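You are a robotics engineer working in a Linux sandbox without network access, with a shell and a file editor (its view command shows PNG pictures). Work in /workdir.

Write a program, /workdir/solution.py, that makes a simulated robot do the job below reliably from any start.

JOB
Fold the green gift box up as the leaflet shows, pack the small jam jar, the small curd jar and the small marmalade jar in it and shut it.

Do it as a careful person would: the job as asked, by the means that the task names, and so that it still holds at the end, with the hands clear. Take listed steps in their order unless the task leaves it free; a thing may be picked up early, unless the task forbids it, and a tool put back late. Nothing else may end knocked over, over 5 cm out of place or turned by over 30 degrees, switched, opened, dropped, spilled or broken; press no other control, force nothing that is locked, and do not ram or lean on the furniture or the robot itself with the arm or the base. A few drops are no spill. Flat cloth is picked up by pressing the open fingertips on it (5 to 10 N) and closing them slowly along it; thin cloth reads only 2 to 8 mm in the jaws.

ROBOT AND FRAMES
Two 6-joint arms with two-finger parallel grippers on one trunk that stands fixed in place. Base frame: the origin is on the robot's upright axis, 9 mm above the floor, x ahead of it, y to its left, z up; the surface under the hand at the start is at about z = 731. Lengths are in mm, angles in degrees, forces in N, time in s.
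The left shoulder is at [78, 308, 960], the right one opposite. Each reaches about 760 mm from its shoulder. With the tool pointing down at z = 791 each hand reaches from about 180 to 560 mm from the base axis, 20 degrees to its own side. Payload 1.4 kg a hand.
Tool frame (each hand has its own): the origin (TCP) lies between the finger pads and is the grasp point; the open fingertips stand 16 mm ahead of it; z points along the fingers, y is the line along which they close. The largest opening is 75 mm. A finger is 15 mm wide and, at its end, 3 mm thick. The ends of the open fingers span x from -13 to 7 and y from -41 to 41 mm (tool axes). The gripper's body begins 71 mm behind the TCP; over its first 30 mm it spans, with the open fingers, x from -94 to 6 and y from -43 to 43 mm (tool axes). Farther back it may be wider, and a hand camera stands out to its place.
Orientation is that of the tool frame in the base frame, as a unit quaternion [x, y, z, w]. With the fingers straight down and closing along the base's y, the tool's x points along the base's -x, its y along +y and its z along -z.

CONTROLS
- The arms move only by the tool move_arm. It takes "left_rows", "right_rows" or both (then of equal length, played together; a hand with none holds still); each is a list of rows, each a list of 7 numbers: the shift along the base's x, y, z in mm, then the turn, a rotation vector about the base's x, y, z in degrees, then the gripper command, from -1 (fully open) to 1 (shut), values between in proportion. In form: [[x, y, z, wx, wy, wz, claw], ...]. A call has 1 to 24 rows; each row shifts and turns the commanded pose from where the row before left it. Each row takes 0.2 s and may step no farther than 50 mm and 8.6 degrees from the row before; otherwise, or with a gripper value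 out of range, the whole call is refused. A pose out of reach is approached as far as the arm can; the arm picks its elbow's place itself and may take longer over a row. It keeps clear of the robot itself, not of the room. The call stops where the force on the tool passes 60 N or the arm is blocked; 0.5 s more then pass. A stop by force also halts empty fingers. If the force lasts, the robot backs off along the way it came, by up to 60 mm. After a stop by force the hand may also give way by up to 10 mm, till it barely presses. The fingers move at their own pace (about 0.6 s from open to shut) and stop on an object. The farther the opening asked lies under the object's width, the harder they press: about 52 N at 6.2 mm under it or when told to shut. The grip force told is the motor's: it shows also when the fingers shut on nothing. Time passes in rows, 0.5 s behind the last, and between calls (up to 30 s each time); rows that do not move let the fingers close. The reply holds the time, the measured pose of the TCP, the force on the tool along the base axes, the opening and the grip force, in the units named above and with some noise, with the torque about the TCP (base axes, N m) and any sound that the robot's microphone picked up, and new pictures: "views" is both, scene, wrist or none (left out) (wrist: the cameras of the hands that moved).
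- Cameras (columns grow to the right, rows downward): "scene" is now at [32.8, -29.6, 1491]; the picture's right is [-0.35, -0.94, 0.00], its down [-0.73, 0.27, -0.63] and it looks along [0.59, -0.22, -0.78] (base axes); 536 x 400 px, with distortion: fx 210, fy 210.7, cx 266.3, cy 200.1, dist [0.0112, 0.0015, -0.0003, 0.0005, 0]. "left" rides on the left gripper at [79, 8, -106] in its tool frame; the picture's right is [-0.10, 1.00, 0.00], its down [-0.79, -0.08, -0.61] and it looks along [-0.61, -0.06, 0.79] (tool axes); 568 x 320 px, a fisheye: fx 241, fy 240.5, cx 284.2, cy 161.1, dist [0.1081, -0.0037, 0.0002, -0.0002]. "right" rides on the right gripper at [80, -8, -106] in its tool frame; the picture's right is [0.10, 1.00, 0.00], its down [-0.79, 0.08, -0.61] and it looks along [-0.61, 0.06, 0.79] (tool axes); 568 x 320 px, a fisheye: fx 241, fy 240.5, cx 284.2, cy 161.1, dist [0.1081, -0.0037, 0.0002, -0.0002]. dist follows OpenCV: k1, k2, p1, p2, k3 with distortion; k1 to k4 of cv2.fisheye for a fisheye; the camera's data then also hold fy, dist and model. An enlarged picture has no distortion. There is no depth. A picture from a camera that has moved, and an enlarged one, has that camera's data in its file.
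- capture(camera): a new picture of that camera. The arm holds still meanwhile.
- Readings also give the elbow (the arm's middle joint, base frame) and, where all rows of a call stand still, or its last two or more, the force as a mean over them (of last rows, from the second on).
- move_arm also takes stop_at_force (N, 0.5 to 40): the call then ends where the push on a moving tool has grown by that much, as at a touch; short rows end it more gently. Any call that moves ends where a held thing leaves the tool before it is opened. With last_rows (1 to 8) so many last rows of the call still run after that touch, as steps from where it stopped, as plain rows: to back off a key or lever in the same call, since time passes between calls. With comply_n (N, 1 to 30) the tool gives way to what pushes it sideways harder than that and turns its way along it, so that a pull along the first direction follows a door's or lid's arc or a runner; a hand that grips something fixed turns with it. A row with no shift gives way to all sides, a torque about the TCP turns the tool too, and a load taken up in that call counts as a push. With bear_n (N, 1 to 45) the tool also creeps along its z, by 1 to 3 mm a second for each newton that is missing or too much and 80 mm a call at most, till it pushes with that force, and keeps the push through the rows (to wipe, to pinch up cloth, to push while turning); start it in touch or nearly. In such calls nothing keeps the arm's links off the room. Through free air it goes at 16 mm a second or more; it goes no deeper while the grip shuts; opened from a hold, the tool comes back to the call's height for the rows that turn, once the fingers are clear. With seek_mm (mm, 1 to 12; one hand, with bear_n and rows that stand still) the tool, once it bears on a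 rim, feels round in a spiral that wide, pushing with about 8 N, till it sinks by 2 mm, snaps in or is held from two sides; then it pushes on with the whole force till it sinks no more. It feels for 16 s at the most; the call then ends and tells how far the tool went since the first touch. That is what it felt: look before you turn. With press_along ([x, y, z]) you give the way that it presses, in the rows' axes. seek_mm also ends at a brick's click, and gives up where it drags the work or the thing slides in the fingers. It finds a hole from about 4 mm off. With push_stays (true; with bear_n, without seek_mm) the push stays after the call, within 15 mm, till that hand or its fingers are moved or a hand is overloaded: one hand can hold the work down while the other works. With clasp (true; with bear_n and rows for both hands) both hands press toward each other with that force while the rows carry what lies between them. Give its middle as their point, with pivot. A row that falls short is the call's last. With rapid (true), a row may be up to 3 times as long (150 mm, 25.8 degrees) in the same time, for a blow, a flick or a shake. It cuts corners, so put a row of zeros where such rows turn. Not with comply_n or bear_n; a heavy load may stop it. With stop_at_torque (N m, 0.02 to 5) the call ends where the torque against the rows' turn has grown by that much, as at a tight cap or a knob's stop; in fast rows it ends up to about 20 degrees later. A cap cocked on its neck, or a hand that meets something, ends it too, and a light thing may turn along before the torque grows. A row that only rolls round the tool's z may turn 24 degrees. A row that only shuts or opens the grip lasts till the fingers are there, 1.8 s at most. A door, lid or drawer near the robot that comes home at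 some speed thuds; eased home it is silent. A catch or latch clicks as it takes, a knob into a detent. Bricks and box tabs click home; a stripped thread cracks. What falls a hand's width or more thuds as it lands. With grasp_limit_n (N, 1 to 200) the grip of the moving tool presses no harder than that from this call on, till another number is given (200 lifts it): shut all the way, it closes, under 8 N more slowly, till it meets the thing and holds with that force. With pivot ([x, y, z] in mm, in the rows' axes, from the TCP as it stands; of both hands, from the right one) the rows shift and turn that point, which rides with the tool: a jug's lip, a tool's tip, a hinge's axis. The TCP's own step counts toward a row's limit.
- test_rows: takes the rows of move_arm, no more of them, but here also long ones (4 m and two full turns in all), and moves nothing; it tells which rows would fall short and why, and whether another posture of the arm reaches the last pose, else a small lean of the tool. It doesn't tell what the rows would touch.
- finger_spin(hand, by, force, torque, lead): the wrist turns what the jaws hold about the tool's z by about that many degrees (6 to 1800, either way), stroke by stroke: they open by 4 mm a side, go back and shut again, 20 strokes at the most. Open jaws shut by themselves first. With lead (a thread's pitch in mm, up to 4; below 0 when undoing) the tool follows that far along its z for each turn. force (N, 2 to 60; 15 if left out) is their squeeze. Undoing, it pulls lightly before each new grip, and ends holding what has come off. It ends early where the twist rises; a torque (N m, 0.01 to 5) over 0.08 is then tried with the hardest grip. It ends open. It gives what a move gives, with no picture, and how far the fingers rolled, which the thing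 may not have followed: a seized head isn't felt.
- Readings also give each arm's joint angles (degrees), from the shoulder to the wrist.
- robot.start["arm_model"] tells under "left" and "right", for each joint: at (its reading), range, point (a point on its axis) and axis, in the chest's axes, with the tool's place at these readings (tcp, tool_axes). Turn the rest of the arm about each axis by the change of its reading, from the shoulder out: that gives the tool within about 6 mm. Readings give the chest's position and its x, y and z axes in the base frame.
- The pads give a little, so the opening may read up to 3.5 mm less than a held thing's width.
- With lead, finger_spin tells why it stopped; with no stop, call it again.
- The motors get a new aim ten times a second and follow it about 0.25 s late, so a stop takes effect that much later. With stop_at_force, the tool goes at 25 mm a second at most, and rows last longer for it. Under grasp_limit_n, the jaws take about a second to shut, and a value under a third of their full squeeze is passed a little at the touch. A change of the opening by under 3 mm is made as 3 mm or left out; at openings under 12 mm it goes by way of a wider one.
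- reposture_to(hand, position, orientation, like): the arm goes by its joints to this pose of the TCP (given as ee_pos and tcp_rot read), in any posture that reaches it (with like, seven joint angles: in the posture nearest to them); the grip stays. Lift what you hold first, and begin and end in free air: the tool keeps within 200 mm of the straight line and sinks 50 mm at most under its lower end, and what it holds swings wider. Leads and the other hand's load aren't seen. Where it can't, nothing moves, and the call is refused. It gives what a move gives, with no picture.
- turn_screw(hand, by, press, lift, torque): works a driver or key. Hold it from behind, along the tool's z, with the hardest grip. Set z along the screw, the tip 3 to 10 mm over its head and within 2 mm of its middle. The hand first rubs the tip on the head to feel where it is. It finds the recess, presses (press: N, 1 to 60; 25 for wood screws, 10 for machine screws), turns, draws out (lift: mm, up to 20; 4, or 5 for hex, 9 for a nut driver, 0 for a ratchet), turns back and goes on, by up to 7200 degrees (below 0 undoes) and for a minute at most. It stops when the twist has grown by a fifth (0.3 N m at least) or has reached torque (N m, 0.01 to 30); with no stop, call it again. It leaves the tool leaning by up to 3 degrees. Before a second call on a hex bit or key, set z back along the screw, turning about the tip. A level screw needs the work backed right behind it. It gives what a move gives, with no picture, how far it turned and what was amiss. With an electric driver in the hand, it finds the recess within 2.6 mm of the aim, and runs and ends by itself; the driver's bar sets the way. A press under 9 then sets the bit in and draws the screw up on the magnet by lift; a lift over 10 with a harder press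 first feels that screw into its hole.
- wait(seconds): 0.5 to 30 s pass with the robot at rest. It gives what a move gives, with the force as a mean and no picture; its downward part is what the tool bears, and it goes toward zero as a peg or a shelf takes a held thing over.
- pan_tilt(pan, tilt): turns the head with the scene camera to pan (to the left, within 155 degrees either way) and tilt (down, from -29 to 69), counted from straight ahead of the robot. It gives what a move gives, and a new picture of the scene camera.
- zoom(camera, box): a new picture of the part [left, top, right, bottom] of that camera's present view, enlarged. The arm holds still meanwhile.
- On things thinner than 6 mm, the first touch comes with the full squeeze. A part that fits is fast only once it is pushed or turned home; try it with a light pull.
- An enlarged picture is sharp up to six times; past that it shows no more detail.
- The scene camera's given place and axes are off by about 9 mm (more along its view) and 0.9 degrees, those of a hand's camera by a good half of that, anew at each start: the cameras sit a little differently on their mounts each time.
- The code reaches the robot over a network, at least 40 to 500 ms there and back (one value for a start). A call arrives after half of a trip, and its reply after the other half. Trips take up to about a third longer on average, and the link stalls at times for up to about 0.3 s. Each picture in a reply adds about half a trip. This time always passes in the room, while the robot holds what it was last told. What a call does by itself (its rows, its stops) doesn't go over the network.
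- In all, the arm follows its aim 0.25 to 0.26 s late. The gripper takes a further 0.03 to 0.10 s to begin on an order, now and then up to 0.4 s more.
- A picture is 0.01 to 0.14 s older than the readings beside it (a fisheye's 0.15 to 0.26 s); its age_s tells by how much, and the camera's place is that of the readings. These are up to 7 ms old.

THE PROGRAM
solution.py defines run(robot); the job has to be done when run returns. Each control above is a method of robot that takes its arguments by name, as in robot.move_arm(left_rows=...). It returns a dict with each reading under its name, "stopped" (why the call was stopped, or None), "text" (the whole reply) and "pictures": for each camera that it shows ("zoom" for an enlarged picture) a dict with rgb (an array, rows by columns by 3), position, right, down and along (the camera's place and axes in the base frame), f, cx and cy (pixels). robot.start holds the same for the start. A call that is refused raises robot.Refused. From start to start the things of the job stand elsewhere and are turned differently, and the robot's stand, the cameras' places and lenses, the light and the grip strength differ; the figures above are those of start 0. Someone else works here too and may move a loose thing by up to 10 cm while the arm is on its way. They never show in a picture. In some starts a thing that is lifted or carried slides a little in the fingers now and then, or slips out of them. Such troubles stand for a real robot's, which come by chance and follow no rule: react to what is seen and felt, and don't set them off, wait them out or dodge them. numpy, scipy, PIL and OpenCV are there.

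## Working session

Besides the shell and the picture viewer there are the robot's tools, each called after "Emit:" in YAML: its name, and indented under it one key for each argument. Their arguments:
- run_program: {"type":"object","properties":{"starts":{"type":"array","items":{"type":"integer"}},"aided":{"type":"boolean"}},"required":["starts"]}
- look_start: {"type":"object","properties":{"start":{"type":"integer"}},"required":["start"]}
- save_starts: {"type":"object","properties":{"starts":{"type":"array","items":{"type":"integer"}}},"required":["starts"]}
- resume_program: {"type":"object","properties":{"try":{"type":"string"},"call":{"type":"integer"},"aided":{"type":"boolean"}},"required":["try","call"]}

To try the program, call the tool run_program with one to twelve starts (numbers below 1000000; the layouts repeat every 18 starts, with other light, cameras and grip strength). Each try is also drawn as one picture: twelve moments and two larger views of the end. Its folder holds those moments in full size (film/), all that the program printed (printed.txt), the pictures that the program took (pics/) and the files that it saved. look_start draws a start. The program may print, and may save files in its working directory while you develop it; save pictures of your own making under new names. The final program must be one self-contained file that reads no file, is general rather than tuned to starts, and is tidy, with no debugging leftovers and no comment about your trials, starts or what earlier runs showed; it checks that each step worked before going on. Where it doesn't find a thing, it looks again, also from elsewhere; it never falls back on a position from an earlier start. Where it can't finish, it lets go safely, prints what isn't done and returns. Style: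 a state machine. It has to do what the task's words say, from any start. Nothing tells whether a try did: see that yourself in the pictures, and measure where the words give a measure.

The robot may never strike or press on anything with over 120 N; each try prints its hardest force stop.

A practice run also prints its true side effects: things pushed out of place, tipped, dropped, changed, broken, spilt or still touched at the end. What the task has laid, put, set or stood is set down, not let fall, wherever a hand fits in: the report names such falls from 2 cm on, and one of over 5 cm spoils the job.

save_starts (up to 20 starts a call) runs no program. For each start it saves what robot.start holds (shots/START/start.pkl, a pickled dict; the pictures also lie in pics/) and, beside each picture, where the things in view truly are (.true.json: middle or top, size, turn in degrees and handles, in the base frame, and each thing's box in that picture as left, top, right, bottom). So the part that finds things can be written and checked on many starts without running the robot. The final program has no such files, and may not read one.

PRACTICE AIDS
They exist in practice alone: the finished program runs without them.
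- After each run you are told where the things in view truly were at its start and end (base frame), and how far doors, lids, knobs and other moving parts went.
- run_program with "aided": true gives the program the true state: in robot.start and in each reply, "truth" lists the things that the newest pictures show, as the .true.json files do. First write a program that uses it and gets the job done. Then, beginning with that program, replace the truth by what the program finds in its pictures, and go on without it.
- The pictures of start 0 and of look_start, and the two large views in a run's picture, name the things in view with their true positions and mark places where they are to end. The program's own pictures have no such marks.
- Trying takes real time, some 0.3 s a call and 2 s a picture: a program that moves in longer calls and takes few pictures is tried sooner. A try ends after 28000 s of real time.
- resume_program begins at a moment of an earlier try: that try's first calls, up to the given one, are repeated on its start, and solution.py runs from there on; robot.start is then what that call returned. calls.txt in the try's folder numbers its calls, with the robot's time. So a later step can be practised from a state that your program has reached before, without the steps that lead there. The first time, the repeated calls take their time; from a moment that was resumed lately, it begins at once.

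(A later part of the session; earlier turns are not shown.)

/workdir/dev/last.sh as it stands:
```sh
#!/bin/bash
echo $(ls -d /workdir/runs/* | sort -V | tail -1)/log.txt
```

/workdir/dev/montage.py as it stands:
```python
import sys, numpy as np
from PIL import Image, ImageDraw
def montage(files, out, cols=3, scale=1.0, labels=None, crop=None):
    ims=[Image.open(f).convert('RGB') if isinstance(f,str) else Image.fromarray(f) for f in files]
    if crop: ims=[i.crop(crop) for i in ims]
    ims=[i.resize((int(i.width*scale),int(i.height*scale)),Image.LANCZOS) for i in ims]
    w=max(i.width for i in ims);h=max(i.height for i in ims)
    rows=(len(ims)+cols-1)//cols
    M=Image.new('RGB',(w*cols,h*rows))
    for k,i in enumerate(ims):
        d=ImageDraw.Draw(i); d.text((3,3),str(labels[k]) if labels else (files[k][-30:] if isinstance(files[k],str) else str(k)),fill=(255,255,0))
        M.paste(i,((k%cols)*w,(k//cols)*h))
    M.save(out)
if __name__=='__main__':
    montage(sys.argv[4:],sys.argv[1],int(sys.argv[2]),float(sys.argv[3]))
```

View /workdir/view/end172.png

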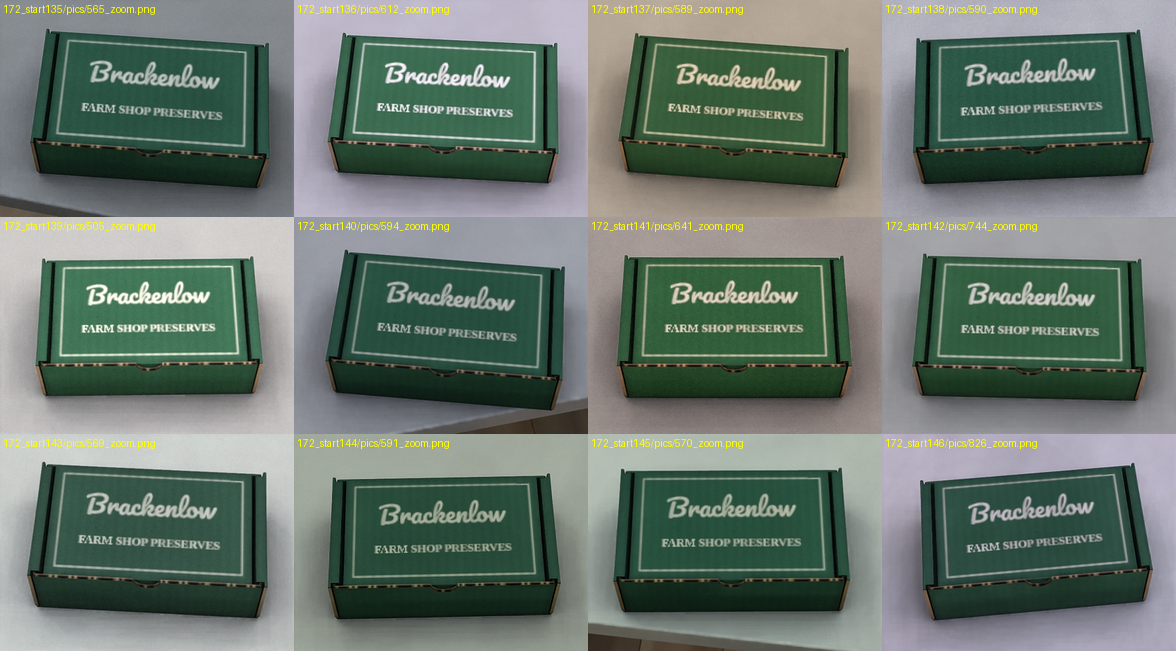

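View /workdir/view/end172b.png

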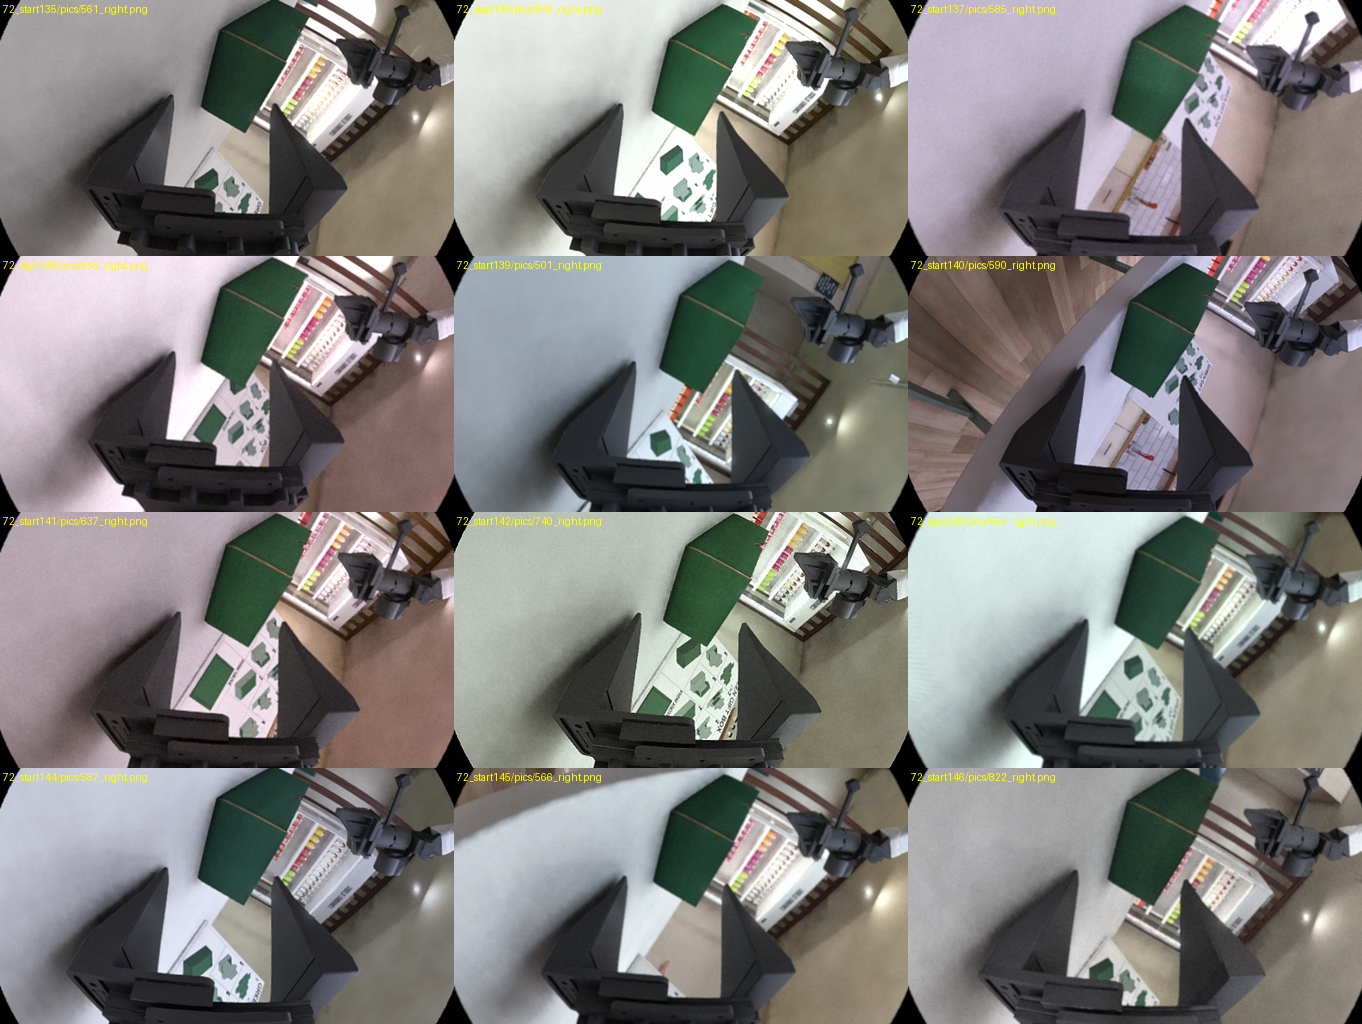

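```bash
cd /workdir && head -c 1500 runs/172_start138/calls.txt; echo; grep -n -i -E "thud|heard|sound" runs/172_start1{38,41,42}/calls.txt | head; ls runs/172_start138/pics | grep zoom.png | tr '\n' ' '
```

```text
1 1.3 s pan_tilt
2 4.5 s move_arm
3 4.5 s capture
4 4.8 s zoom
5 5.5 s capture
6 9.0 s move_arm
7 9.5 s capture
8 10.5 s capture
9 14.7 s move_arm
10 14.7 s zoom
11 14.9 s zoom
12 15.1 s zoom
13 18.3 s move_arm
14 18.9 s capture
15 19.8 s move_arm
16 20.9 s move_arm
17 24.5 s move_arm
18 25.9 s move_arm
19 27.3 s move_arm
20 29.0 s move_arm
21 32.0 s move_arm
22 32.1 s zoom
23 32.3 s zoom
24 32.5 s zoom
25 36.5 s move_arm
26 36.9 s capture
27 37.8 s move_arm
28 38.6 s move_arm
29 39.4 s move_arm
30 40.7 s move_arm
31 44.3 s move_arm
32 46.5 s move_arm
33 48.1 s move_arm
34 49.9 s move_arm
35 53.6 s move_arm
36 53.7 s zoom
37 53.9 s zoom
38 54.1 s zoom
39 58.2 s move_arm
40 58.6 s capture
41 59.6 s capture
42 61.1 s move_arm
43 62.5 s move_arm
44 64.1 s move_arm
45 65.2 s move_arm
46 67.0 s move_arm
47 68.0 s move_arm
48 69.0 s move_arm
49 69.5 s capture
50 70.7 s move_arm
51 71.4 s move_arm
52 72.4 s move_arm
53 73.2 s move_arm
54 73.6 s capture
55 75.0 s move_arm
56 75.9 s move_arm
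57 76.9 s move_arm
58 77.7 s move_arm
59 78.1 s capture
60 79.4 s move_arm
61 80.2 s move_arm
62 81.0 s move_arm
63 81.9 s move_arm
64 82.4 s capture
65 83.5 s move_arm
66 84.5 s move_arm
67 85.5 s move_arm
68 86.4 s move_arm
69 86.9 s capture
70 88.1 s move_arm
71 89.2 s move_arm
72 90.1 s move_arm
73 90.9 s move_arm
74 91.7 s move_arm
75 92.4 s move_arm
76 94.1 s move_arm
77 94.6 s capture
78 95.3 s capture
79 98.0 s move_arm
80 98.5 s capture
81 99.3 s capture
82 100.8 s move_arm
83 101.9 s mov
004_zoom.png 011_zoom.png 012_zoom.png 013_zoom.png 026_zoom.png 027_zoom.png 028_zoom.png 043_zoom.png 044_zoom.png 045_zoom.png 360_zoom.png 361_zoom.png 362_zoom.png 373_zoom.png 374_zoom.png 375_zoom.png 395_zoom.png 397_zoom.png 398_zoom.png 399_zoom.png 410_zoom.png 411_zoom.png 412_zoom.png 433_zoom.png 434_zoom.png 435_zoom.png 436_zoom.png 437_zoom.png 454_zoom.png 455_zoom.png 456_zoom.png 457_zoom.png 458_zoom.png 474_zoom.png 475_zoom.png 476_zoom.png 477_zoom.png 478_zoom.png 590_zoom.png 
```

```bash
cd /workdir && python3 - <<'E'
import glob,sys
sys.path.insert(0,'dev')
from montage import montage
fs=[]
for d in sorted(glob.glob('runs/172_start*')):
    z=sorted(glob.glob(d+'/pics/*zoom.png'))
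    n=[int(f.split('/')[-1][:3]) for f in z]
    # last zoom of a run of >=4 near-consecutive zooms
    k=max(i for i in range(3,len(n)) if n[i]-n[i-3]<=6)
    fs.append(z[k])
montage(fs,'view/packed172.png',4,0.55)
E
```

```text
(no output)
```

View /workdir/view/packed172.png

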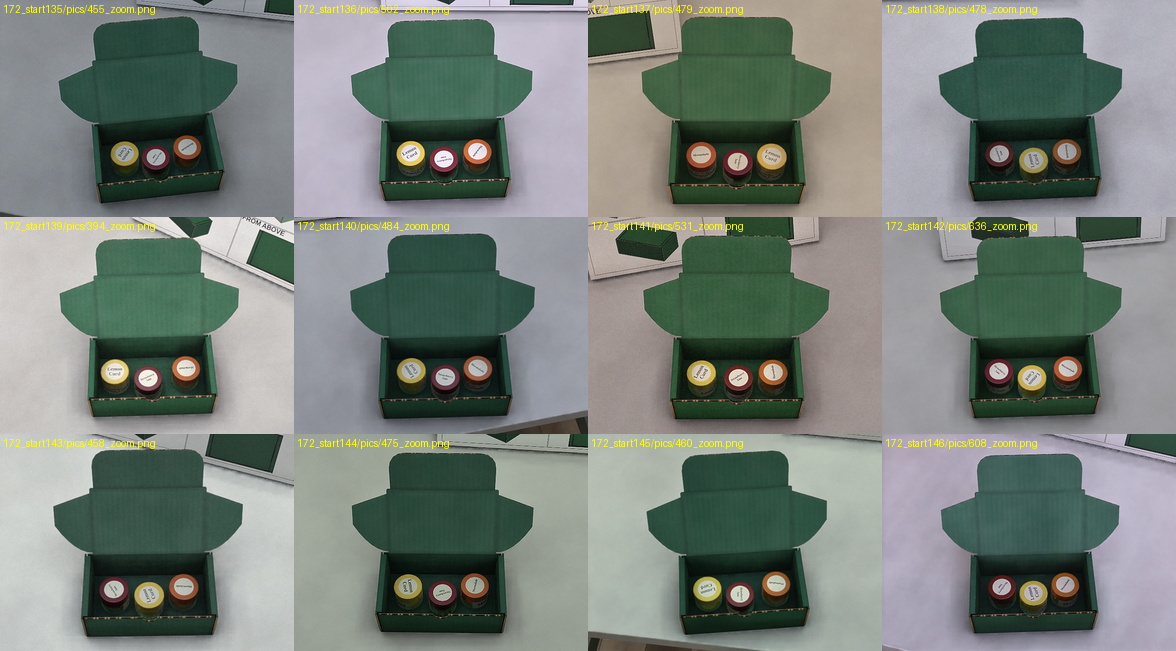

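```bash
cd /workdir && cat src/a_geom.py src/e_rig.py
```

```text
import contextlib
import copy
import itertools
import math
import operator
import re
import time
from collections import Counter
from enum import Enum
from typing import Callable, NamedTuple

import cv2
import numpy as np
from scipy.spatial.transform import Rotation

X, Y, Z = np.eye(3)
HANDS = ("left", "right")
OTHER = {"left": "right", "right": "left"}


class Trouble(Exception):
    """A step didn't go as planned."""


def require(condition, complaint):
    if not condition:
        raise Trouble(complaint)


# ---------------------------------------------------------------- frames

def vec(*values):
    return np.array(values, float)


def unit(v):
    return np.asarray(v, float) / np.linalg.norm(v)


def sin(deg):
    return math.sin(math.radians(deg))


def cos(deg):
    return math.cos(math.radians(deg))


def wrap(deg):
    return (deg + 180.0) % 360.0 - 180.0


def turn(rotation_vector):
    """Rotation matrix of a rotation vector in degrees."""
    return cv2.Rodrigues(np.radians(np.asarray(rotation_vector, float)))[0]


def turn_of(matrix):
    """Rotation vector, in degrees, of a rotation matrix."""
    return np.degrees(Rotation.from_matrix(matrix).as_rotvec())


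def frame(place=(0, 0, 0), axes=None):
    T = np.eye(4)
    T[:3, 3] = place
    if axes is not None:
        T[:3, :3] = axes
    return T


def about(point, rotation_vector):
    """The motion that turns space about an axis through the point."""
    R = turn(rotation_vector)
    return frame(point - R @ point, R)


def inverse(T):
    return frame(-T[:3, :3].T @ T[:3, 3], T[:3, :3].T)


def carry(T, points):
    return np.asarray(points, float) @ T[:3, :3].T + T[:3, 3]


def heading(T):
    return math.degrees(math.atan2(T[1, 0], T[0, 0]))


def shifted(pose, *shift):
    return frame(shift) @ pose


def up(pose, height):
    return shifted(pose, 0, 0, height)


def backed(pose, distance):
    """The pose drawn back along its own z."""
    return pose @ frame(-distance * Z)


def nudged(pose, change):
    """The pose shifted by change[:3] and turned about its own origin by change[3:]."""
    return frame(pose[:3, 3] + change[:3], turn(change[3:6]) @ pose[:3, :3])


def difference(pose, other):
    """The change that nudges other to pose."""
    return np.r_[pose[:3, 3] - other[:3, 3], turn_of(pose[:3, :3] @ other[:3, :3].T)]


def between(a, b, share):
    return nudged(a, share * difference(b, a))


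# ---------------------------------------------------------------- the box
# Box frame: origin on the table under the middle of the bottom, x along the
# front wall to its right end, y toward the lid, z up. Outlines are those of
# the flat blank.

BOARD = 3.0
HALF_X, HALF_Y, WALL = 93.3, 51.5, 63.0
EAR_X, TOP_X, INNER_X, END_X = 90.1, 156.3, 163.1, 224.5
LID_Y, FLAP_Y, END_Y, WING_X = 114.4, 214.3, 270.3, 82.0


def both_halves(half):
    return half + [(-x, y) for x, y in reversed(half)]


def blank_panels():
    """name: (parent, point on the hinge, hinge axis, outline)

    The front wall and the bottom both turn about their common crease, which stays on the table.
    """
    ear = [(EAR_X, 55), (133.5, 55), (137.3, 59), (137.3, 96), (112.7, 110.3), (EAR_X, 111.8)]
    wing = [(WING_X, 117.5), (91, 118.5), (102.3, 123), (109, 127.5), (119, 137), (127.6, 147),
            (136, 159), (136, 187.6), (WING_X, 206.6)]
    inner = [(INNER_X, 48), (END_X, 45.2), (END_X, -45.2), (INNER_X, -48)]
    panels = {
        "bottom": ("table", (0, -HALF_Y), X, both_halves([(HALF_X, -HALF_Y), (HALF_X, HALF_Y)])),
        "front": ("table", (0, -HALF_Y), -X, both_halves(
            [(4.2, -104), (9.4, -108.3), (11.3, -LID_Y), (90.3, -LID_Y), (90.3, -HALF_Y)])),
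        "back": ("bottom", (0, HALF_Y), X, both_halves([(90.3, HALF_Y), (90.3, LID_Y)])),
        "lid": ("back", (0, LID_Y), X, both_halves([(82.5, LID_Y), (82.5, FLAP_Y)])),
        "flap": ("lid", (0, FLAP_Y), X, both_halves(
            [(77.2, FLAP_Y), (77.2, 249), (75.6, 257), (70.7, 264), (64, 268.5), (55, END_Y)])),
    }
    for side, s in (("left", -1), ("right", 1)):
        def add(name, parent, hinge, outline):
            panels[f"{side} {name}"] = (parent, (s * hinge, 0), -s * Y,
                                        [(s * x, y) for x, y in outline])
        add("front ear", "front", EAR_X, [(x, -y) for x, y in ear])
        add("back ear", "back", EAR_X, ear)
        add("wing", "lid", WING_X, wing)
        add("outer", "bottom", HALF_X, [(HALF_X, 52.2), (TOP_X, 52.2), (TOP_X, -52.2), (HALF_X, -52.2)])
        add("top", f"{side} outer", TOP_X, [(TOP_X, 48.2), (INNER_X, 48), (INNER_X, -48), (TOP_X, -48.2)])
        add("inner", f"{side} top", INNER_X, inner)
    return panels


PANELS = blank_panels()


def panel_frames(folds):
    """For each panel, the motion from the flat blank to its folded place."""
    frames = {}
    for name, (parent, point, axis, _) in PANELS.items():
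        fold = about(vec(*point, BOARD / 2), axis * folds.get(name, 0.0))
        frames[name] = fold if parent == "table" else frames[parent] @ fold
    return frames


def along_outline(corners, spacing):
    """Points along a closed outline, and the outline's direction at each."""
    corners = np.asarray(corners, float)
    points, directions = [], []
    for a, b in zip(corners, np.roll(corners, -1, 0)):
        count = max(1, round(np.linalg.norm(b - a) / spacing))
        points += [a + (b - a) * (i + 0.5) / count for i in range(count)]
        directions += [unit(b - a)] * count
    return np.array(points), np.array(directions)


def at_height(points, z):
    return np.column_stack([points, np.full(len(points), z)])


def box_outlines(folds):
    """The corners of each panel in the box frame."""
    return [carry(T, at_height(PANELS[name][3], BOARD / 2)) for name, T in panel_frames(folds).items()]


# ---------------------------------------------------------------- where things truly are

class Estimate:
    """Kalman filter over the box's place, each arm's errors and the head camera's error."""

    BOX = slice(0, 4)  # x, y, table height, heading
    PART = {"left": slice(4, 22), "right": slice(22, 40), "scene": slice(40, 46)}
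    # joint offsets, sag of three joints, fingertip shift, shoulder shift, shoulder turn
    ARM_SPREAD = [1, 1, 1, 3, 3, 3] + [0.7] * 3 + [1.2] * 3 + [7] * 3 + [0.6] * 3
    SLACK = vec(0.8, 0.8, 0.5, 0.15, 0.15, 0.15)  # the part of a camera's error that isn't modelled

    def __init__(self):
        self.values = np.r_[0, 0, TABLE_GUESS, np.zeros(43)]
        self.covariance = np.diag(vec(0, 0, 12, 0, *self.ARM_SPREAD * 2, 6, 6, 8, 0.6, 0.6, 0.6) ** 2)

    def box(self, values=None):
        x, y, z, angle = (self.values if values is None else values)[self.BOX]
        return frame((x, y, z), turn(angle * Z))

    def box_may_have_moved(self, shift, angle):
        self.covariance[self.BOX, self.BOX] += np.diag(vec(shift, shift, 0, angle) ** 2)

    def true_pose(self, part, read, values=None):
        """The true pose of a hand, or of the head camera, that is read as given."""
        e = (self.values if values is None else values)[self.PART[part]]
        if part == "scene":
            return nudged(read, e)
        q = joints_for(part, read)
        if q is None:
            return read
        links = link_frames(part, q)
        hand = (links[5][:3, 3] + links[6][:3, 3]) / 2
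        across = links[0][:3, 0]
        levers = [(hand - links[joint][:3, 3]) @ across / 400 for joint in (1, 2, 3)]
        q = q + e[:6] + vec(0, *(e[6:9] * levers), 0, 0)
        return frame(e[12:15]) @ about(SHOULDER[part], e[15:18]) @ link_frames(part, q)[-1] @ frame(e[9:12])

    def reading_for(self, hand, pose):
        """The reading at which the hand truly has the pose."""
        read = pose
        for _ in range(3):
            read = nudged(read, difference(pose, self.true_pose(hand, read)))
        return read

    def updated(self, view_of, fit):
        """The estimate after a picture, that picture's camera in the box frame, and its fit.

        view_of(values) gives that camera, fit(camera, its covariance) fits it to the picture.
        """
        camera = view_of(self.values)
        jacobian = np.column_stack([difference(view_of(self.values + 0.01 * step), camera) / 0.01
                                    for step in np.eye(len(self.values))])
        prior = jacobian @ self.covariance @ jacobian.T + np.diag(self.SLACK ** 2)
        found = fit(camera, prior)
        gain = self.covariance @ jacobian.T @ np.linalg.inv(prior)
        covariance = self.covariance - gain @ (prior - found.covariance[:6, :6]) @ gain.T
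        after = Estimate()
        after.values, after.covariance = self.values + gain @ found.change[:6], (covariance + covariance.T) / 2
        return after, nudged(camera, found.change), found


# ---------------------------------------------------------------- the robot

MOST_ROWS = 24
PICTURE_AGE = 0.4  # seconds after which a hand's camera shows where the hand has come to rest
LOAD_LEFT = 0.15  # the share of its push that an arm keeps when its aim is reset to its reading


class Goal(NamedTuple):
    """A pose of the fingertips in the box frame, an opening, and what to exert there (N, N m)."""
    pose: np.ndarray
    opening: float = None
    push: np.ndarray = np.zeros(3)
    twist: np.ndarray = np.zeros(3)


def as_goal(goal):
    return goal if isinstance(goal, Goal) else Goal(goal)


class Rig:
    """The robot, moved and watched in the frame of the box."""

    def __init__(self, robot):
        self.robot = robot
        self.reply = robot.start
        self.estimate = Estimate()
        self.folds = dict.fromkeys(PANELS, 0.0)
        self.aim = {hand: self.reading(hand) for hand in HANDS}
        self.opening = {hand: self.width(hand) for hand in HANDS}
        self.goal = dict.fromkeys(HANDS)
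        self.wanted = {hand: joints_for(hand, self.aim[hand]) for hand in HANDS}
        self.lead = {hand: np.zeros(6) for hand in HANDS}
        self.trim = {hand: np.zeros(6) for hand in HANDS}
        pictures = robot.start["pictures"]
        self.gains = {camera: white_balance(Picture(data)) for camera, data in pictures.items()}
        pictures = {camera: Picture(data, self.gains[camera]) for camera, data in pictures.items()}
        self.card = card_greenness(pictures.values())
        self.overview = pictures["scene"]
        self.nominal_mount = {hand: inverse(self.reading(hand)) @ pictures[hand].pose for hand in HANDS}
        self.mount = {hand: calibrate_mount(pictures[hand], self.nominal_mount[hand], self.width(hand))[0]
                      for hand in HANDS}

    def call(self, control, **arguments):
        try:
            reply = getattr(self.robot, control)(**arguments)
        except self.robot.Refused as refusal:
            raise Trouble(f"{control} was refused: {refusal}") from refusal
        if "left_ee_pos" in reply:
            self.reply = reply
        return reply

    # -- what the arms feel

    def reading(self, hand):
        axes = Rotation.from_quat(self.reply[f"{hand}_tcp_rot"]).as_matrix()
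        return frame(self.reply[f"{hand}_ee_pos"], axes) @ TIP

    def width(self, hand):
        return self.reply[f"{hand}_grip_width"]

    @property
    def box(self):
        return self.estimate.box()

    def pose_at(self, hand, read):
        """The hand's true pose in the box frame at a reading."""
        return inverse(self.box) @ nudged(self.estimate.true_pose(hand, read), self.trim[hand])

    def pose(self, hand):
        return self.pose_at(hand, self.reading(hand))

    def lag(self, hand):
        """From the fingertips to their goal."""
        return self.goal[hand].pose[:3, 3] - self.pose(hand)[:3, 3]

    # -- moving

    def joints(self, hand, pose):
        """The joint readings at which the hand truly has the pose, leant a little where the arm needs it."""
        pose = nudged(self.box @ pose, -self.trim[hand])
        across = unit(np.cross(pose[:3, 3] - SHOULDER[hand], Z))
        for lean, axis in itertools.product(sorted(range(-12, 13, 2), key=abs), (across, 0.75 * Z)):
            q = joints_for(hand, self.estimate.reading_for(hand, about(pose[:3, 3], lean * axis) @ pose))
            if q is not None and np.all((LOWEST < q) & (q < HIGHEST)) and q[2] > FOREARM_BEND + 18:
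                return q
        raise Trouble(f"the {hand} hand can't reach its place")

    def aim_for(self, hand, goal):
        """What to command so that the soft joints, led by their friction, meet the goal."""
        q = self.joints(hand, goal.pose)
        step, self.wanted[hand] = q - self.wanted[hand], q
        self.lead[hand] += np.minimum(abs(step), 1) * (np.sign(step) * FRICTION - self.lead[hand])
        levers, axes = tip_levers(hand, q) @ self.box[:3, :3]
        return link_frames(hand, q + self.lead[hand] + (levers @ goal.push + axes @ goal.twist) / STIFFNESS)[-1]

    def move(self, paths, speed=150.0, rest=0, **options):
        """Moves hands together, each through its list of goals or poses; with None it waits a turn.

        rest is a number of still rows at the end; options go to move_arm.
        """
        tracks = {hand: [(self.aim[hand], self.opening[hand])] for hand in paths}
        for goals in itertools.zip_longest(*paths.values()):
            legs, count = {}, 1
            for hand, goal in zip(paths, goals):
                aim, opening = before = tracks[hand][-1]
                if goal is not None:
                    goal = self.goal[hand] = as_goal(goal)
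                    aim, opening = self.aim_for(hand, goal), opening if goal.opening is None else goal.opening
                legs[hand] = (*before, aim, opening)
                change = difference(aim, before[0])
                count = max(count, math.ceil(np.linalg.norm(change[:3]) / (0.2 * speed)),
                            math.ceil(np.linalg.norm(change[3:]) / min(7.0, speed / 10)))
            for hand, (a, was, b, now) in legs.items():
                tracks[hand] += [(between(a, b, t), was + (now - was) * t) for t in np.arange(1, count + 1) / count]
        steps = [dict(zip(paths, step)) for step in zip(*[track[1:] + track[-1:] * rest for track in tracks.values()])]
        while steps:
            steps = self.play(steps, options)

    def play(self, steps, options):
        """Sends the first of the steps, each an aim and an opening for some hands, and returns those still to be made."""
        rows = {f"{hand}_rows": [] for hand in steps[0]}
        for step in steps[:MOST_ROWS]:
            for hand, (aim, self.opening[hand]) in step.items():
                before = self.aim[hand] @ inverse(TIP)
                change = difference(aim @ inverse(TIP), before)
                change /= max(1, np.linalg.norm(change[:3]) / 49, np.linalg.norm(change[3:]) / 8.5)
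                claw = np.clip(1 - 2 * self.opening[hand] / FULL_OPENING, -1, 1)
                rows[f"{hand}_rows"].append(np.round([*change, claw], 4).tolist())
                self.aim[hand] = nudged(before, change) @ TIP
        reply = self.call("move_arm", **rows, **options)
        if reply["stopped"]:
            return self.after_stop(steps, reply["stopped"])
        short = re.search(r"(left|right) hand out of reach.*?row (\d+).*?short by ([\d.]+) mm", reply["text"])
        return self.after_shortfall(steps, short[1], int(short[2]), float(short[3])) if short else steps[MOST_ROWS:]

    def pressing(self, hand):
        return self.goal[hand] is not None and self.goal[hand].push.any()

    def after_stop(self, steps, reason):
        """A stop resets the aims of both arms, so that a hand which was pressing has to take up its push again."""
        lost_touch = re.search(r"row (\d+).*left the tool", reason)
        count = max(1, int(lost_touch[1]) - 1) if lost_touch else 1
        idle = {hand: (self.aim[hand], self.opening[hand]) for hand in HANDS if hand not in steps[0]}
        for hand, (aim, _) in (idle | steps[count - 1]).items():
            self.aim[hand] = between(self.reading(hand), aim, LOAD_LEFT if lost_touch else 0)
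        require(lost_touch, f"a move was stopped: {reason}")
        if any(map(self.pressing, idle)):
            return [idle | step for step in 3 * [steps[count - 1]] + steps[count:]]
        return steps[count:]

    def after_shortfall(self, steps, hand, count, distance):
        """A call ends with the row in which a hand falls short."""
        for side, (aim, opening) in steps[count - 1].items():
            self.aim[side], self.opening[side] = aim, opening
        if not self.pressing(hand):
            self.aim[hand] = self.reading(hand)
        require(distance < 10, f"the {hand} hand can't reach its place")
        return steps[count:]

    def go(self, hand, *goals, **options):
        self.move({hand: goals}, **options)

    def travel(self, goals, **options):
        """Takes hands through free air to their goals, turning each joint evenly and without sinking."""
        paths = {}
        for hand, goal in goals.items():
            ends = self.pose(hand), as_goal(goal).pose
            postures = np.linspace(joints_for(hand, self.reading(hand)), self.joints(hand, ends[1]), 5)[1:-1]
            poses = [self.pose_at(hand, link_frames(hand, q)[-1]) for q in postures]
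            lowest = min(end[2, 3] for end in ends)
            paths[hand] = [up(pose, max(0, lowest - pose[2, 3])) for pose in poses] + [goal]
        self.move(paths, speed=200, **options)
        for hand in goals:
            self.arrive(hand)

    def arrive(self, hand):
        """Where a hand comes to rest in free air tells how far the robot's aim has drifted from the one kept here."""
        drift = difference(self.reading(hand), link_frames(hand, self.wanted[hand])[-1])
        size = np.linalg.norm(drift[:3])
        self.aim[hand] = nudged(self.aim[hand], drift * np.interp(size, (2, 8), (0.25, 0.9)))
        require(size < 30, f"something is in the {hand} arm's way")

    def settle(self, *hands, tolerance=1.2):
        """Brings hands that are in free air closer to their goals."""
        for _ in range(4):
            off = [hand for hand in hands if np.linalg.norm(self.lag(hand)) > tolerance]
            if not off:
                return
            require(max(np.linalg.norm(self.lag(hand)) for hand in off) < 20, "something is in a hand's way")
            for hand in off:
                self.wanted[hand] = self.joints(hand, self.goal[hand].pose)
                self.lead[hand] += np.clip(self.wanted[hand] - joints_for(hand, self.reading(hand)), -1.5, 1.5)
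            self.move({hand: [self.goal[hand]] for hand in off})

    # -- looking

    def picture(self, camera, control="capture", **arguments):
        if control != "pan_tilt":
            arguments["camera"] = camera
        if camera in HANDS:
            time.sleep(PICTURE_AGE)
        pictures = self.call(control, **arguments)["pictures"]
        return Picture(pictures["zoom" if control == "zoom" else camera], self.gains[camera], self.card)

    def close_up(self, points):
        """The head camera's enlarged picture of points in the base frame."""
        whole = self.overview
        pixels = whole.project(carry(inverse(self.head_camera(whole)), points))
        corners = np.clip([pixels.min(0) - 8, pixels.max(0) + 8], 0, (whole.width, whole.height))
        return self.picture("scene", "zoom", box=corners.astype(int).ravel().tolist())

    def head_camera(self, picture):
        return self.estimate.true_pose("scene", picture.pose)

    def view(self, camera):
        """A new picture, and its camera's true pose."""
        picture = self.picture(camera)
        if camera == "scene":
            return picture, self.head_camera(picture)
        return picture, self.box @ self.pose(camera) @ self.mount[camera]

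    def expect_box(self, shift, angle, place=None):
        """The box now stands at place, or where it stood, give or take shift and angle."""
        if place is not None:
            self.estimate.values[[0, 1, 3]] = *place[:2, 3], heading(place)
        self.estimate.box_may_have_moved(shift, angle)

    def look(self, camera, *free, doubt=5.0, otherwise=()):
        """Looks at the box and corrects its place, the camera's pose and the free folds.

        otherwise lists other folds that the box may have instead of the believed ones.
        """
        if camera == "scene":
            picture = self.close_up(carry(self.box, np.concatenate(box_outlines(self.folds))))
            read, mount = picture.pose, np.eye(4)
        else:
            picture = self.picture(camera)
            read, mount = picture.pose @ inverse(self.nominal_mount[camera]), self.mount[camera]
        doubts = {name: 2.0 for name, angle in self.folds.items() if angle} | dict.fromkeys(free, doubt)

        def view_of(values):
            return inverse(self.estimate.box(values)) @ self.estimate.true_pose(camera, read, values) @ mount

        def trial(folds):
            def fit(pose, prior):
                whole = np.diag(np.r_[np.zeros(6), list(doubts.values())] ** 2)
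                whole[:6, :6] = prior
                return fit_box(picture, pose, folds, list(doubts), whole)
            return (*self.estimate.updated(view_of, fit), folds)

        def merit(result):
            _, pose, found, folds = result
            fitted = folds | {name: folds[name] + change for name, change in zip(doubts, found.change[6:])}
            return found.share - stray_green(picture, pose, fitted) + 0.02 * (folds == self.folds)

        shapes = [self.folds | other for other in ({}, *otherwise)]
        trials = list(map(trial, shapes))
        if max(found.share for _, _, found, _ in trials) < 0.7:
            self.expect_box(10, 5)
            trials += map(trial, shapes)
        estimate, pose, found, folds = max(trials, key=merit)
        if found.share < 0.5:
            raise Trouble("the box doesn't look as it should")
        self.estimate, self.folds = estimate, folds
        for name, change in zip(doubts, found.change[6:]):
            self.folds[name] += change
        if camera in HANDS:
            self.trim[camera] = difference(self.box @ pose @ inverse(mount), estimate.true_pose(camera, read))
        return found

    def glance(self, hand, *free, place=None, otherwise=()):
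        """Reads folds with a hand that is bent by its load. Returns the box's rough place, which isn't kept."""
        kept = copy.deepcopy((self.estimate, self.trim))
        self.expect_box(6, 2, place)
        try:
            self.look(hand, *free, doubt=8, otherwise=otherwise)
            return self.box
        finally:
            self.estimate, self.trim = kept
```

```bash
cd /workdir && ls runs/172_start142/pics | grep png | sed -n '/^4[0-9][0-9]/,/^637/p' | tr '\n' ' '; echo; ls runs/172_start138/pics | grep png | sed -n '/^35/,/^437/p' | tr '\n' ' '; echo;  ls runs/172_start141/pics | grep png | head -30 | tr '\n' ' '
```

```text
402_left.png 410_left.png 417_left.png 422_right.png 426_left.png 428_left.png 434_left.png 440_left.png 448_left.png 454_left.png 458_right.png 460_right.png 466_right.png 472_right.png 478_right.png 480_zoom.png 481_zoom.png 482_zoom.png 484_right.png 495_zoom.png 496_zoom.png 497_zoom.png 499_left.png 511_scene.png 512_zoom.png 514_zoom.png 515_zoom.png 516_zoom.png 518_left.png 533_scene.png 534_zoom.png 536_zoom.png 537_zoom.png 538_zoom.png 540_left.png 551_scene.png 552_zoom.png 554_zoom.png 555_zoom.png 556_zoom.png 558_left.png 566_zoom.png 567_zoom.png 568_zoom.png 570_left.png 575_left.png 585_zoom.png 586_zoom.png 587_zoom.png 588_zoom.png 589_zoom.png 591_right.png 597_right.png 607_zoom.png 608_zoom.png 609_zoom.png 610_zoom.png 611_zoom.png 613_left.png 623_left.png 632_zoom.png 633_zoom.png 634_zoom.png 635_zoom.png 636_zoom.png 639_left.png 640_right.png 646_left.png 647_right.png 650_left.png 654_right.png 661_right.png 664_left.png 668_right.png 672_right.png 677_right.png 682_left.png 688_right.png 690_right.png 694_left.png 696_left.png 701_right.png 706_left.png 710_right.png 716_right.png 729_right.png 740_right.png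 743_scene.png 744_zoom.png 
353_right.png 358_right.png 360_zoom.png 361_zoom.png 362_zoom.png 364_left.png 373_zoom.png 374_zoom.png 375_zoom.png 378_right.png 394_scene.png 395_zoom.png 397_zoom.png 398_zoom.png 399_zoom.png 401_right.png 410_zoom.png 411_zoom.png 412_zoom.png 414_left.png 423_left.png 433_zoom.png 434_zoom.png 435_zoom.png 436_zoom.png 437_zoom.png 
000_left.png 000_right.png 000_scene.png 001_scene.png 003_scene.png 004_zoom.png 005_scene.png 007_left.png 008_right.png 011_zoom.png 012_zoom.png 013_zoom.png 015_left.png 036_scene.png 037_zoom.png 039_zoom.png 040_zoom.png 041_zoom.png 044_right.png 055_zoom.png 056_zoom.png 057_zoom.png 059_left.png 060_right.png 072_left.png 078_left.png 084_left.png 096_scene.png 097_zoom.png 099_zoom.png 
```

```bash
cd /workdir && P=runs/172_start142/pics; python3 dev/montage.py view/j142.png 3 0.8 $P/499_left.png $P/511_scene.png $P/518_left.png $P/533_scene.png $P/540_left.png $P/558_left.png $P/570_left.png runs/172_start138/pics/378_right.png runs/172_start138/pics/401_right.png
```

```text
(no output)
```

View /workdir/view/j142.png

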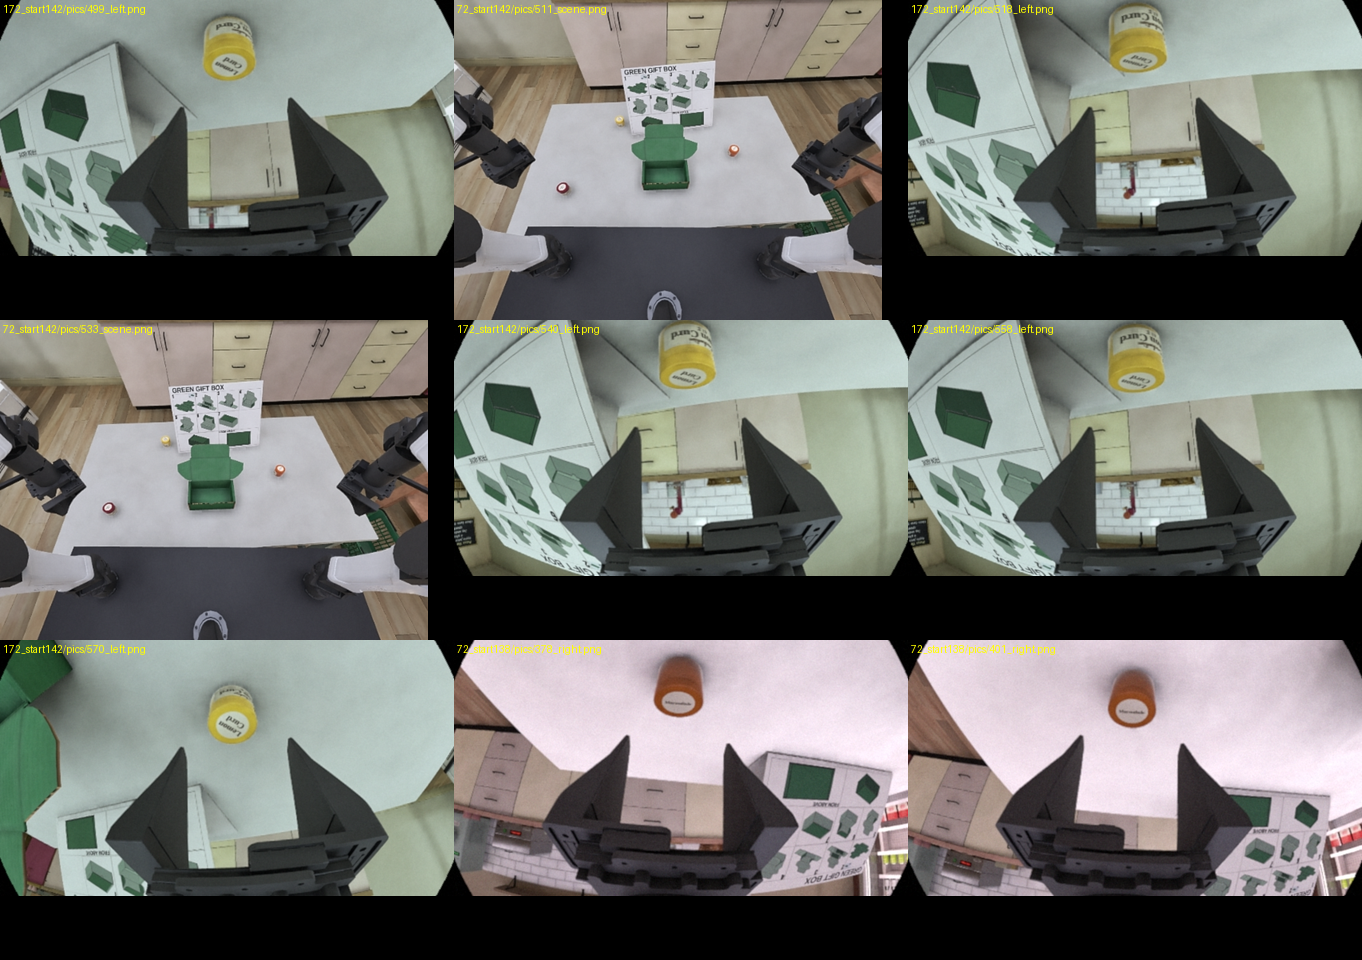

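```bash
cd /workdir && ls -d runs/16[2-4]* && sed -n '/^def roll_side/,/^def lock_side/p' runs/164*/solution.py | head -70; cat dev/rl.sh; cat dev/h.py
```

```text
runs/162_start59
runs/163_start59
runs/164_start59
def roll_side(rig, hand):
    """Rolls a raised side wall in between the open fingers, and slides its tab into the slot.

    Both fingers get under the wall before the other hand takes the front wall, whose ear may press it down.
    """
    other = OTHER[hand]

    def astride(x, z, lean, span, push=(0, 0), opening=None):
        """The outer fingertip is at (x, z). A level push aims at the holding hand, lest the box turn."""
        middle = vec(x - span / 2 * cos(lean), np.interp(lean, (30, 60), (3, -7)), z + span / 2 * sin(lean))
        pose = about(middle, lean * Y) @ hand_pose(middle, 90, (0, -22))
        return sided(hand, Goal(pose, opening or span, vec(push[0], 0.2 * min(0, push[0]), push[1])))

    def work(steps, **options):
        goals = [astride(*step) for step in steps]
        rig.move({hand: goals, other: [hold._replace(push=hold.push - 0.6 * goal.push[0] * X) for goal in goals]},
                 **options)

    rig.travel({hand: astride(255, 110, 55, 45)})
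    rig.go(hand, astride(245, 22, 62, 40), astride(200, 18, 62, 40))
    hold_front(rig, other)
    hold = rig.goal[other]
    rig.look(hand, *side_panels(hand), "back", "front", doubt=4, otherwise=[{f"{hand} outer": 14}])
    require_fold(rig, f"{hand} outer", 22, 80)
    work([(175, 25, 62, 45), (148, 42, 64, 62, (-1, 0)), (122, 50, 65, 70, (-1.5, -0.3)),
          (96, 47, 60, 65, (-2.8, -2.3)), (95, 40, 46, 51, (-2, -4.5))], speed=60, rest=1)
    rig.folds.update(zip(side_panels(hand), (90, 65, max(13, rig.folds[f"{hand} inner"] - 10))))
    rig.expect_box(6, 4)
    with contextlib.suppress(Trouble):
        rig.look(hand, *side_panels(hand))
    work([(96, 47, 62, 56, (-1.5, -0.5)), (96, 50, 64, 32, (-1.5, -0.5))], speed=60, rest=1)
    work([(95, 49, 48, 31, (-3.8, -6))], speed=60, rest=1)
    work([(95, 49, 32, 28, (-1.8, -9))], speed=60, rest=1)
    work([(95, 45, 14, 28, (-1, -7)), (95, 28, 4, 29, (-1, -5)), (95, 13, -3, 30, (-1, -3.5))], speed=60, rest=2)
    require(rig.lag(hand)[2] > -18, f"the {hand} inner wall doesn't go down")
    work([(95, 13, -3, 22, (-1, -1)), (95, 14, -2, 10, (0, 0), 8)], rest=2)
    work([(95, 12, -3, 10, (6, -10), 8)], speed=60, rest=2)
    work([(103, 6, -5, 18, (7.5, -7))], speed=20, rest=2)
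    work([(103, 8, -2, 20), (105, 10, 0, 30), (105, 90, 0, 30)], speed=100)
    rig.folds.update(zip(side_panels(hand), (90, 80, 100)))
    rig.expect_box(5, 2)
    require_rolled(rig, hand)
    let_go(rig, other)
    rig.go(other, beside(other))


def lock_side(rig, hand):
#!/bin/bash
sed -n '/look roll_side/,$p' $(dev/last.sh) | sed -E 's/\[ +/[/g; s/ +/ /g; s/ (rw|lw|lid|flap|lfe|rfe|lbe|rbe)=[-0-9/]+//g; s/ R\[[45][0-9] -.*$//; s/ L\[-[45][0-9] -[56][^R]*//' | grep -vE 'm (lift_off|release|let_go|search_box)' | cut -c1-150


import pickle, copy, os, sys, builtins, traceback, time
np.set_printoptions(precision=1,suppress=True,linewidth=200)
LOG=open('log.txt','w')
def log(*a): builtins.print(*a,file=LOG,flush=True)
def print(*a):
    log('!!',*a);builtins.print(*a)
    if sys.exc_info()[0] not in (None,Trouble): log('!! EXC',traceback.format_exc()[-900:])
def tname(n): return n.replace('green gift box','').strip().replace('wall top','top').replace(' wall','').replace('lid wing','wing').replace('tuck ','')
SHORT=lambda n:''.join(w[0] for w in n.split()) if ' ' in n else n
TRACE={}
class Dev(Rig):
    def __init__(s,robot):
        s.n=0;s.T={};s.fresh={};Rig.__init__(s,robot);s.take(robot.start)
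    def take(s,r):
        if r.get('truth'): s.fresh={tname(t['name']):t for t in r['truth']};s.T.update(s.fresh)
    def call(s,control,**a):
        s.n+=1;r=Rig.call(s,control,**a);s.take(r)
        odd=[l for l in r['text'].split('\n') if not l.startswith(('time_s','left_','right_','chest','head','left joints','right joints')) and control=='move_arm' and 'so far' not in l]
        odd+=[l for l in r['text'].split('\n') if any(w in l for w in ('click','sound','heard','thud')) and l not in odd]
        if odd or r.get('stopped'): log('  !',s.n,' | '.join(odd)[:420] or r.get('stopped'))
        return r
    def tr(s,cam='left'):
        s.call('capture',camera=cam);log('      >',s.n,s.state())
    def force(s,h):
        q=joints_for(h,s.reading(h));return np.linalg.lstsq(tip_levers(h,q)[0]@s.box[:3,:3]/STIFFNESS[:,None],joints_for(h,s.aim[h])-q,rcond=None)[0]
    def who(s):
        f=sys._getframe(2)
        while f.f_code.co_name in('go','_go','move','travel','settle','work'): f=f.f_back
        return f.f_code.co_name
    def move(s,paths,**a):
        try: Rig.move(s,paths,**a)
        finally: log(f'   {s.n} m {s.who()}',*[f"{h[0].upper()}{s.pose(h)[:3,3].round().astype(int)} lag{s.lag(h).round().astype(int)} F{s.force(h).round().astype(int)} w{s.width(h):.1f}" for h in paths if s.goal[h]])
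        if s.who() in TRACE: s.tr(TRACE[s.who()])
    def state(s):
        b=s.T.get('')
        return '' if not b else f"box {b['centre'][0]:.0f} {b['centre'][1]:.0f} {b['yaw']:.0f}"+(f" t{b['tilt']} " if b.get('tilt') else ' ')+' '.join(f"{SHORT(k)}={t['now']:.0f}" for k,t in s.fresh.items() if abs(t.get('now',0))>1.5)
    def look(s,camera,*free,**a):
        k=len(LOOKS);who=s.who()
        try: f=Rig.look(s,camera,*free,**a)
        except Trouble: log(f'  {s.n} LOST {who} #{k}',[L['out'][2:4] for L in LOOKS[k:]],s.state());raise
        b=s.T.get('');e=f"err{s.box[:2,3]-b['centre'][:2]} {wrap(heading(s.box)-b['yaw']):.1f}" if b else f'{s.box[:2,3].round()} {heading(s.box):.0f}'
        log(f'  {s.n} look {who} {camera[0]} #{k} {f.fitting}/{f.sought} {e}',*[f"{SHORT(k)}={s.folds[k]:.0f}"+(f"/{s.fresh[k]['now']:.0f}" if k in s.fresh else '') for k in s.folds if k in free or k in s.fresh and abs(s.fresh[k].get('now',0)-s.folds[k])>7])
        return f
LOOKS=[];_fit_box=fit_box
def fit_box(picture,camera,folds,free,prior):
    out=_fit_box(picture,camera,folds,free,prior)
    if not hasattr(picture,'small'): picture.small={**picture.__dict__,'rgb':np.clip(picture.rgb,0,255).astype(np.uint8)}
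    LOOKS.append(dict(pic=picture.small,camera=camera,folds=dict(folds),free=list(free),prior=prior,out=tuple(out)));return out
def pack(job):
    d={k:v for k,v in job.rig.__dict__.items() if k not in('robot','reply')}
    d['estimate']=dict(d['estimate'].__dict__);d['overview']={**d['overview'].__dict__,'rgb':None};d['goal']={h:g and tuple(g) for h,g in d['goal'].items()}
    return copy.deepcopy((d,job.table and job.table.__dict__,job.plan and tuple(job.plan),job.filled))
def obj(C,d): o=C.__new__(C);o.__dict__.update(d);return o
def unpack(robot,S):
    d,t,p,f=S;r=obj(Dev,d);r.estimate=obj(Estimate,d['estimate']);r.overview=obj(Picture,d['overview']);r.goal={h:g and Goal(*g) for h,g in d['goal'].items()}
    r.robot=robot;r.reply=robot.start;job=Job(r);job.table=obj(Table,t);job.plan=Plan(*p);job.filled=set(f);return job
def develop(robot,resume=None,until=None,most=99,at=None):
    if resume:
        name,S=pickle.load(open(f'/workdir/runs/{resume[0]}/states.pkl','rb'))[resume[1]];job,state=unpack(robot,S),State[at or name];job.done|=set(list(State)[:list(State).index(state)])
    else: job,state=Job(Dev(robot)),State.SURVEY
    states={};r=job.rig;t0=time.process_time();job.states=states
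    try:
        while state and sum(job.failures.values())<most:
            states[r.n]=state.name,pack(job);log('STATE',r.n,state.name,r.state(),*[f"{k[6:9]}{[round(x) for x in t['centre']]}{t['tilt'] or ''}" for k,t in r.T.items() if 'jar' in k and state.name in('CLEAR','PLACE','PACK','WINGS')])
            if state.name=='CLEAR': log('  plan',*[f'{p[:2,3]} {heading(p):.0f}' for p in job.plan],'table',round(np.linalg.norm(job.table.frame[:3,3])),round(heading(job.table.frame)),np.round(job.table.ends),np.round(job.table.leaflet or 0))
            if state.name==until: break
            state=job.step(state)
    except Exception: print(traceback.format_exc()[-600:])
    finally:
        pickle.dump(states,open('states.pkl','wb'));pickle.dump(LOOKS,open('looks.pkl','wb'));log('END',r.n,state,r.state(),f'cpu {time.process_time()-t0:.0f}')
    return job
```

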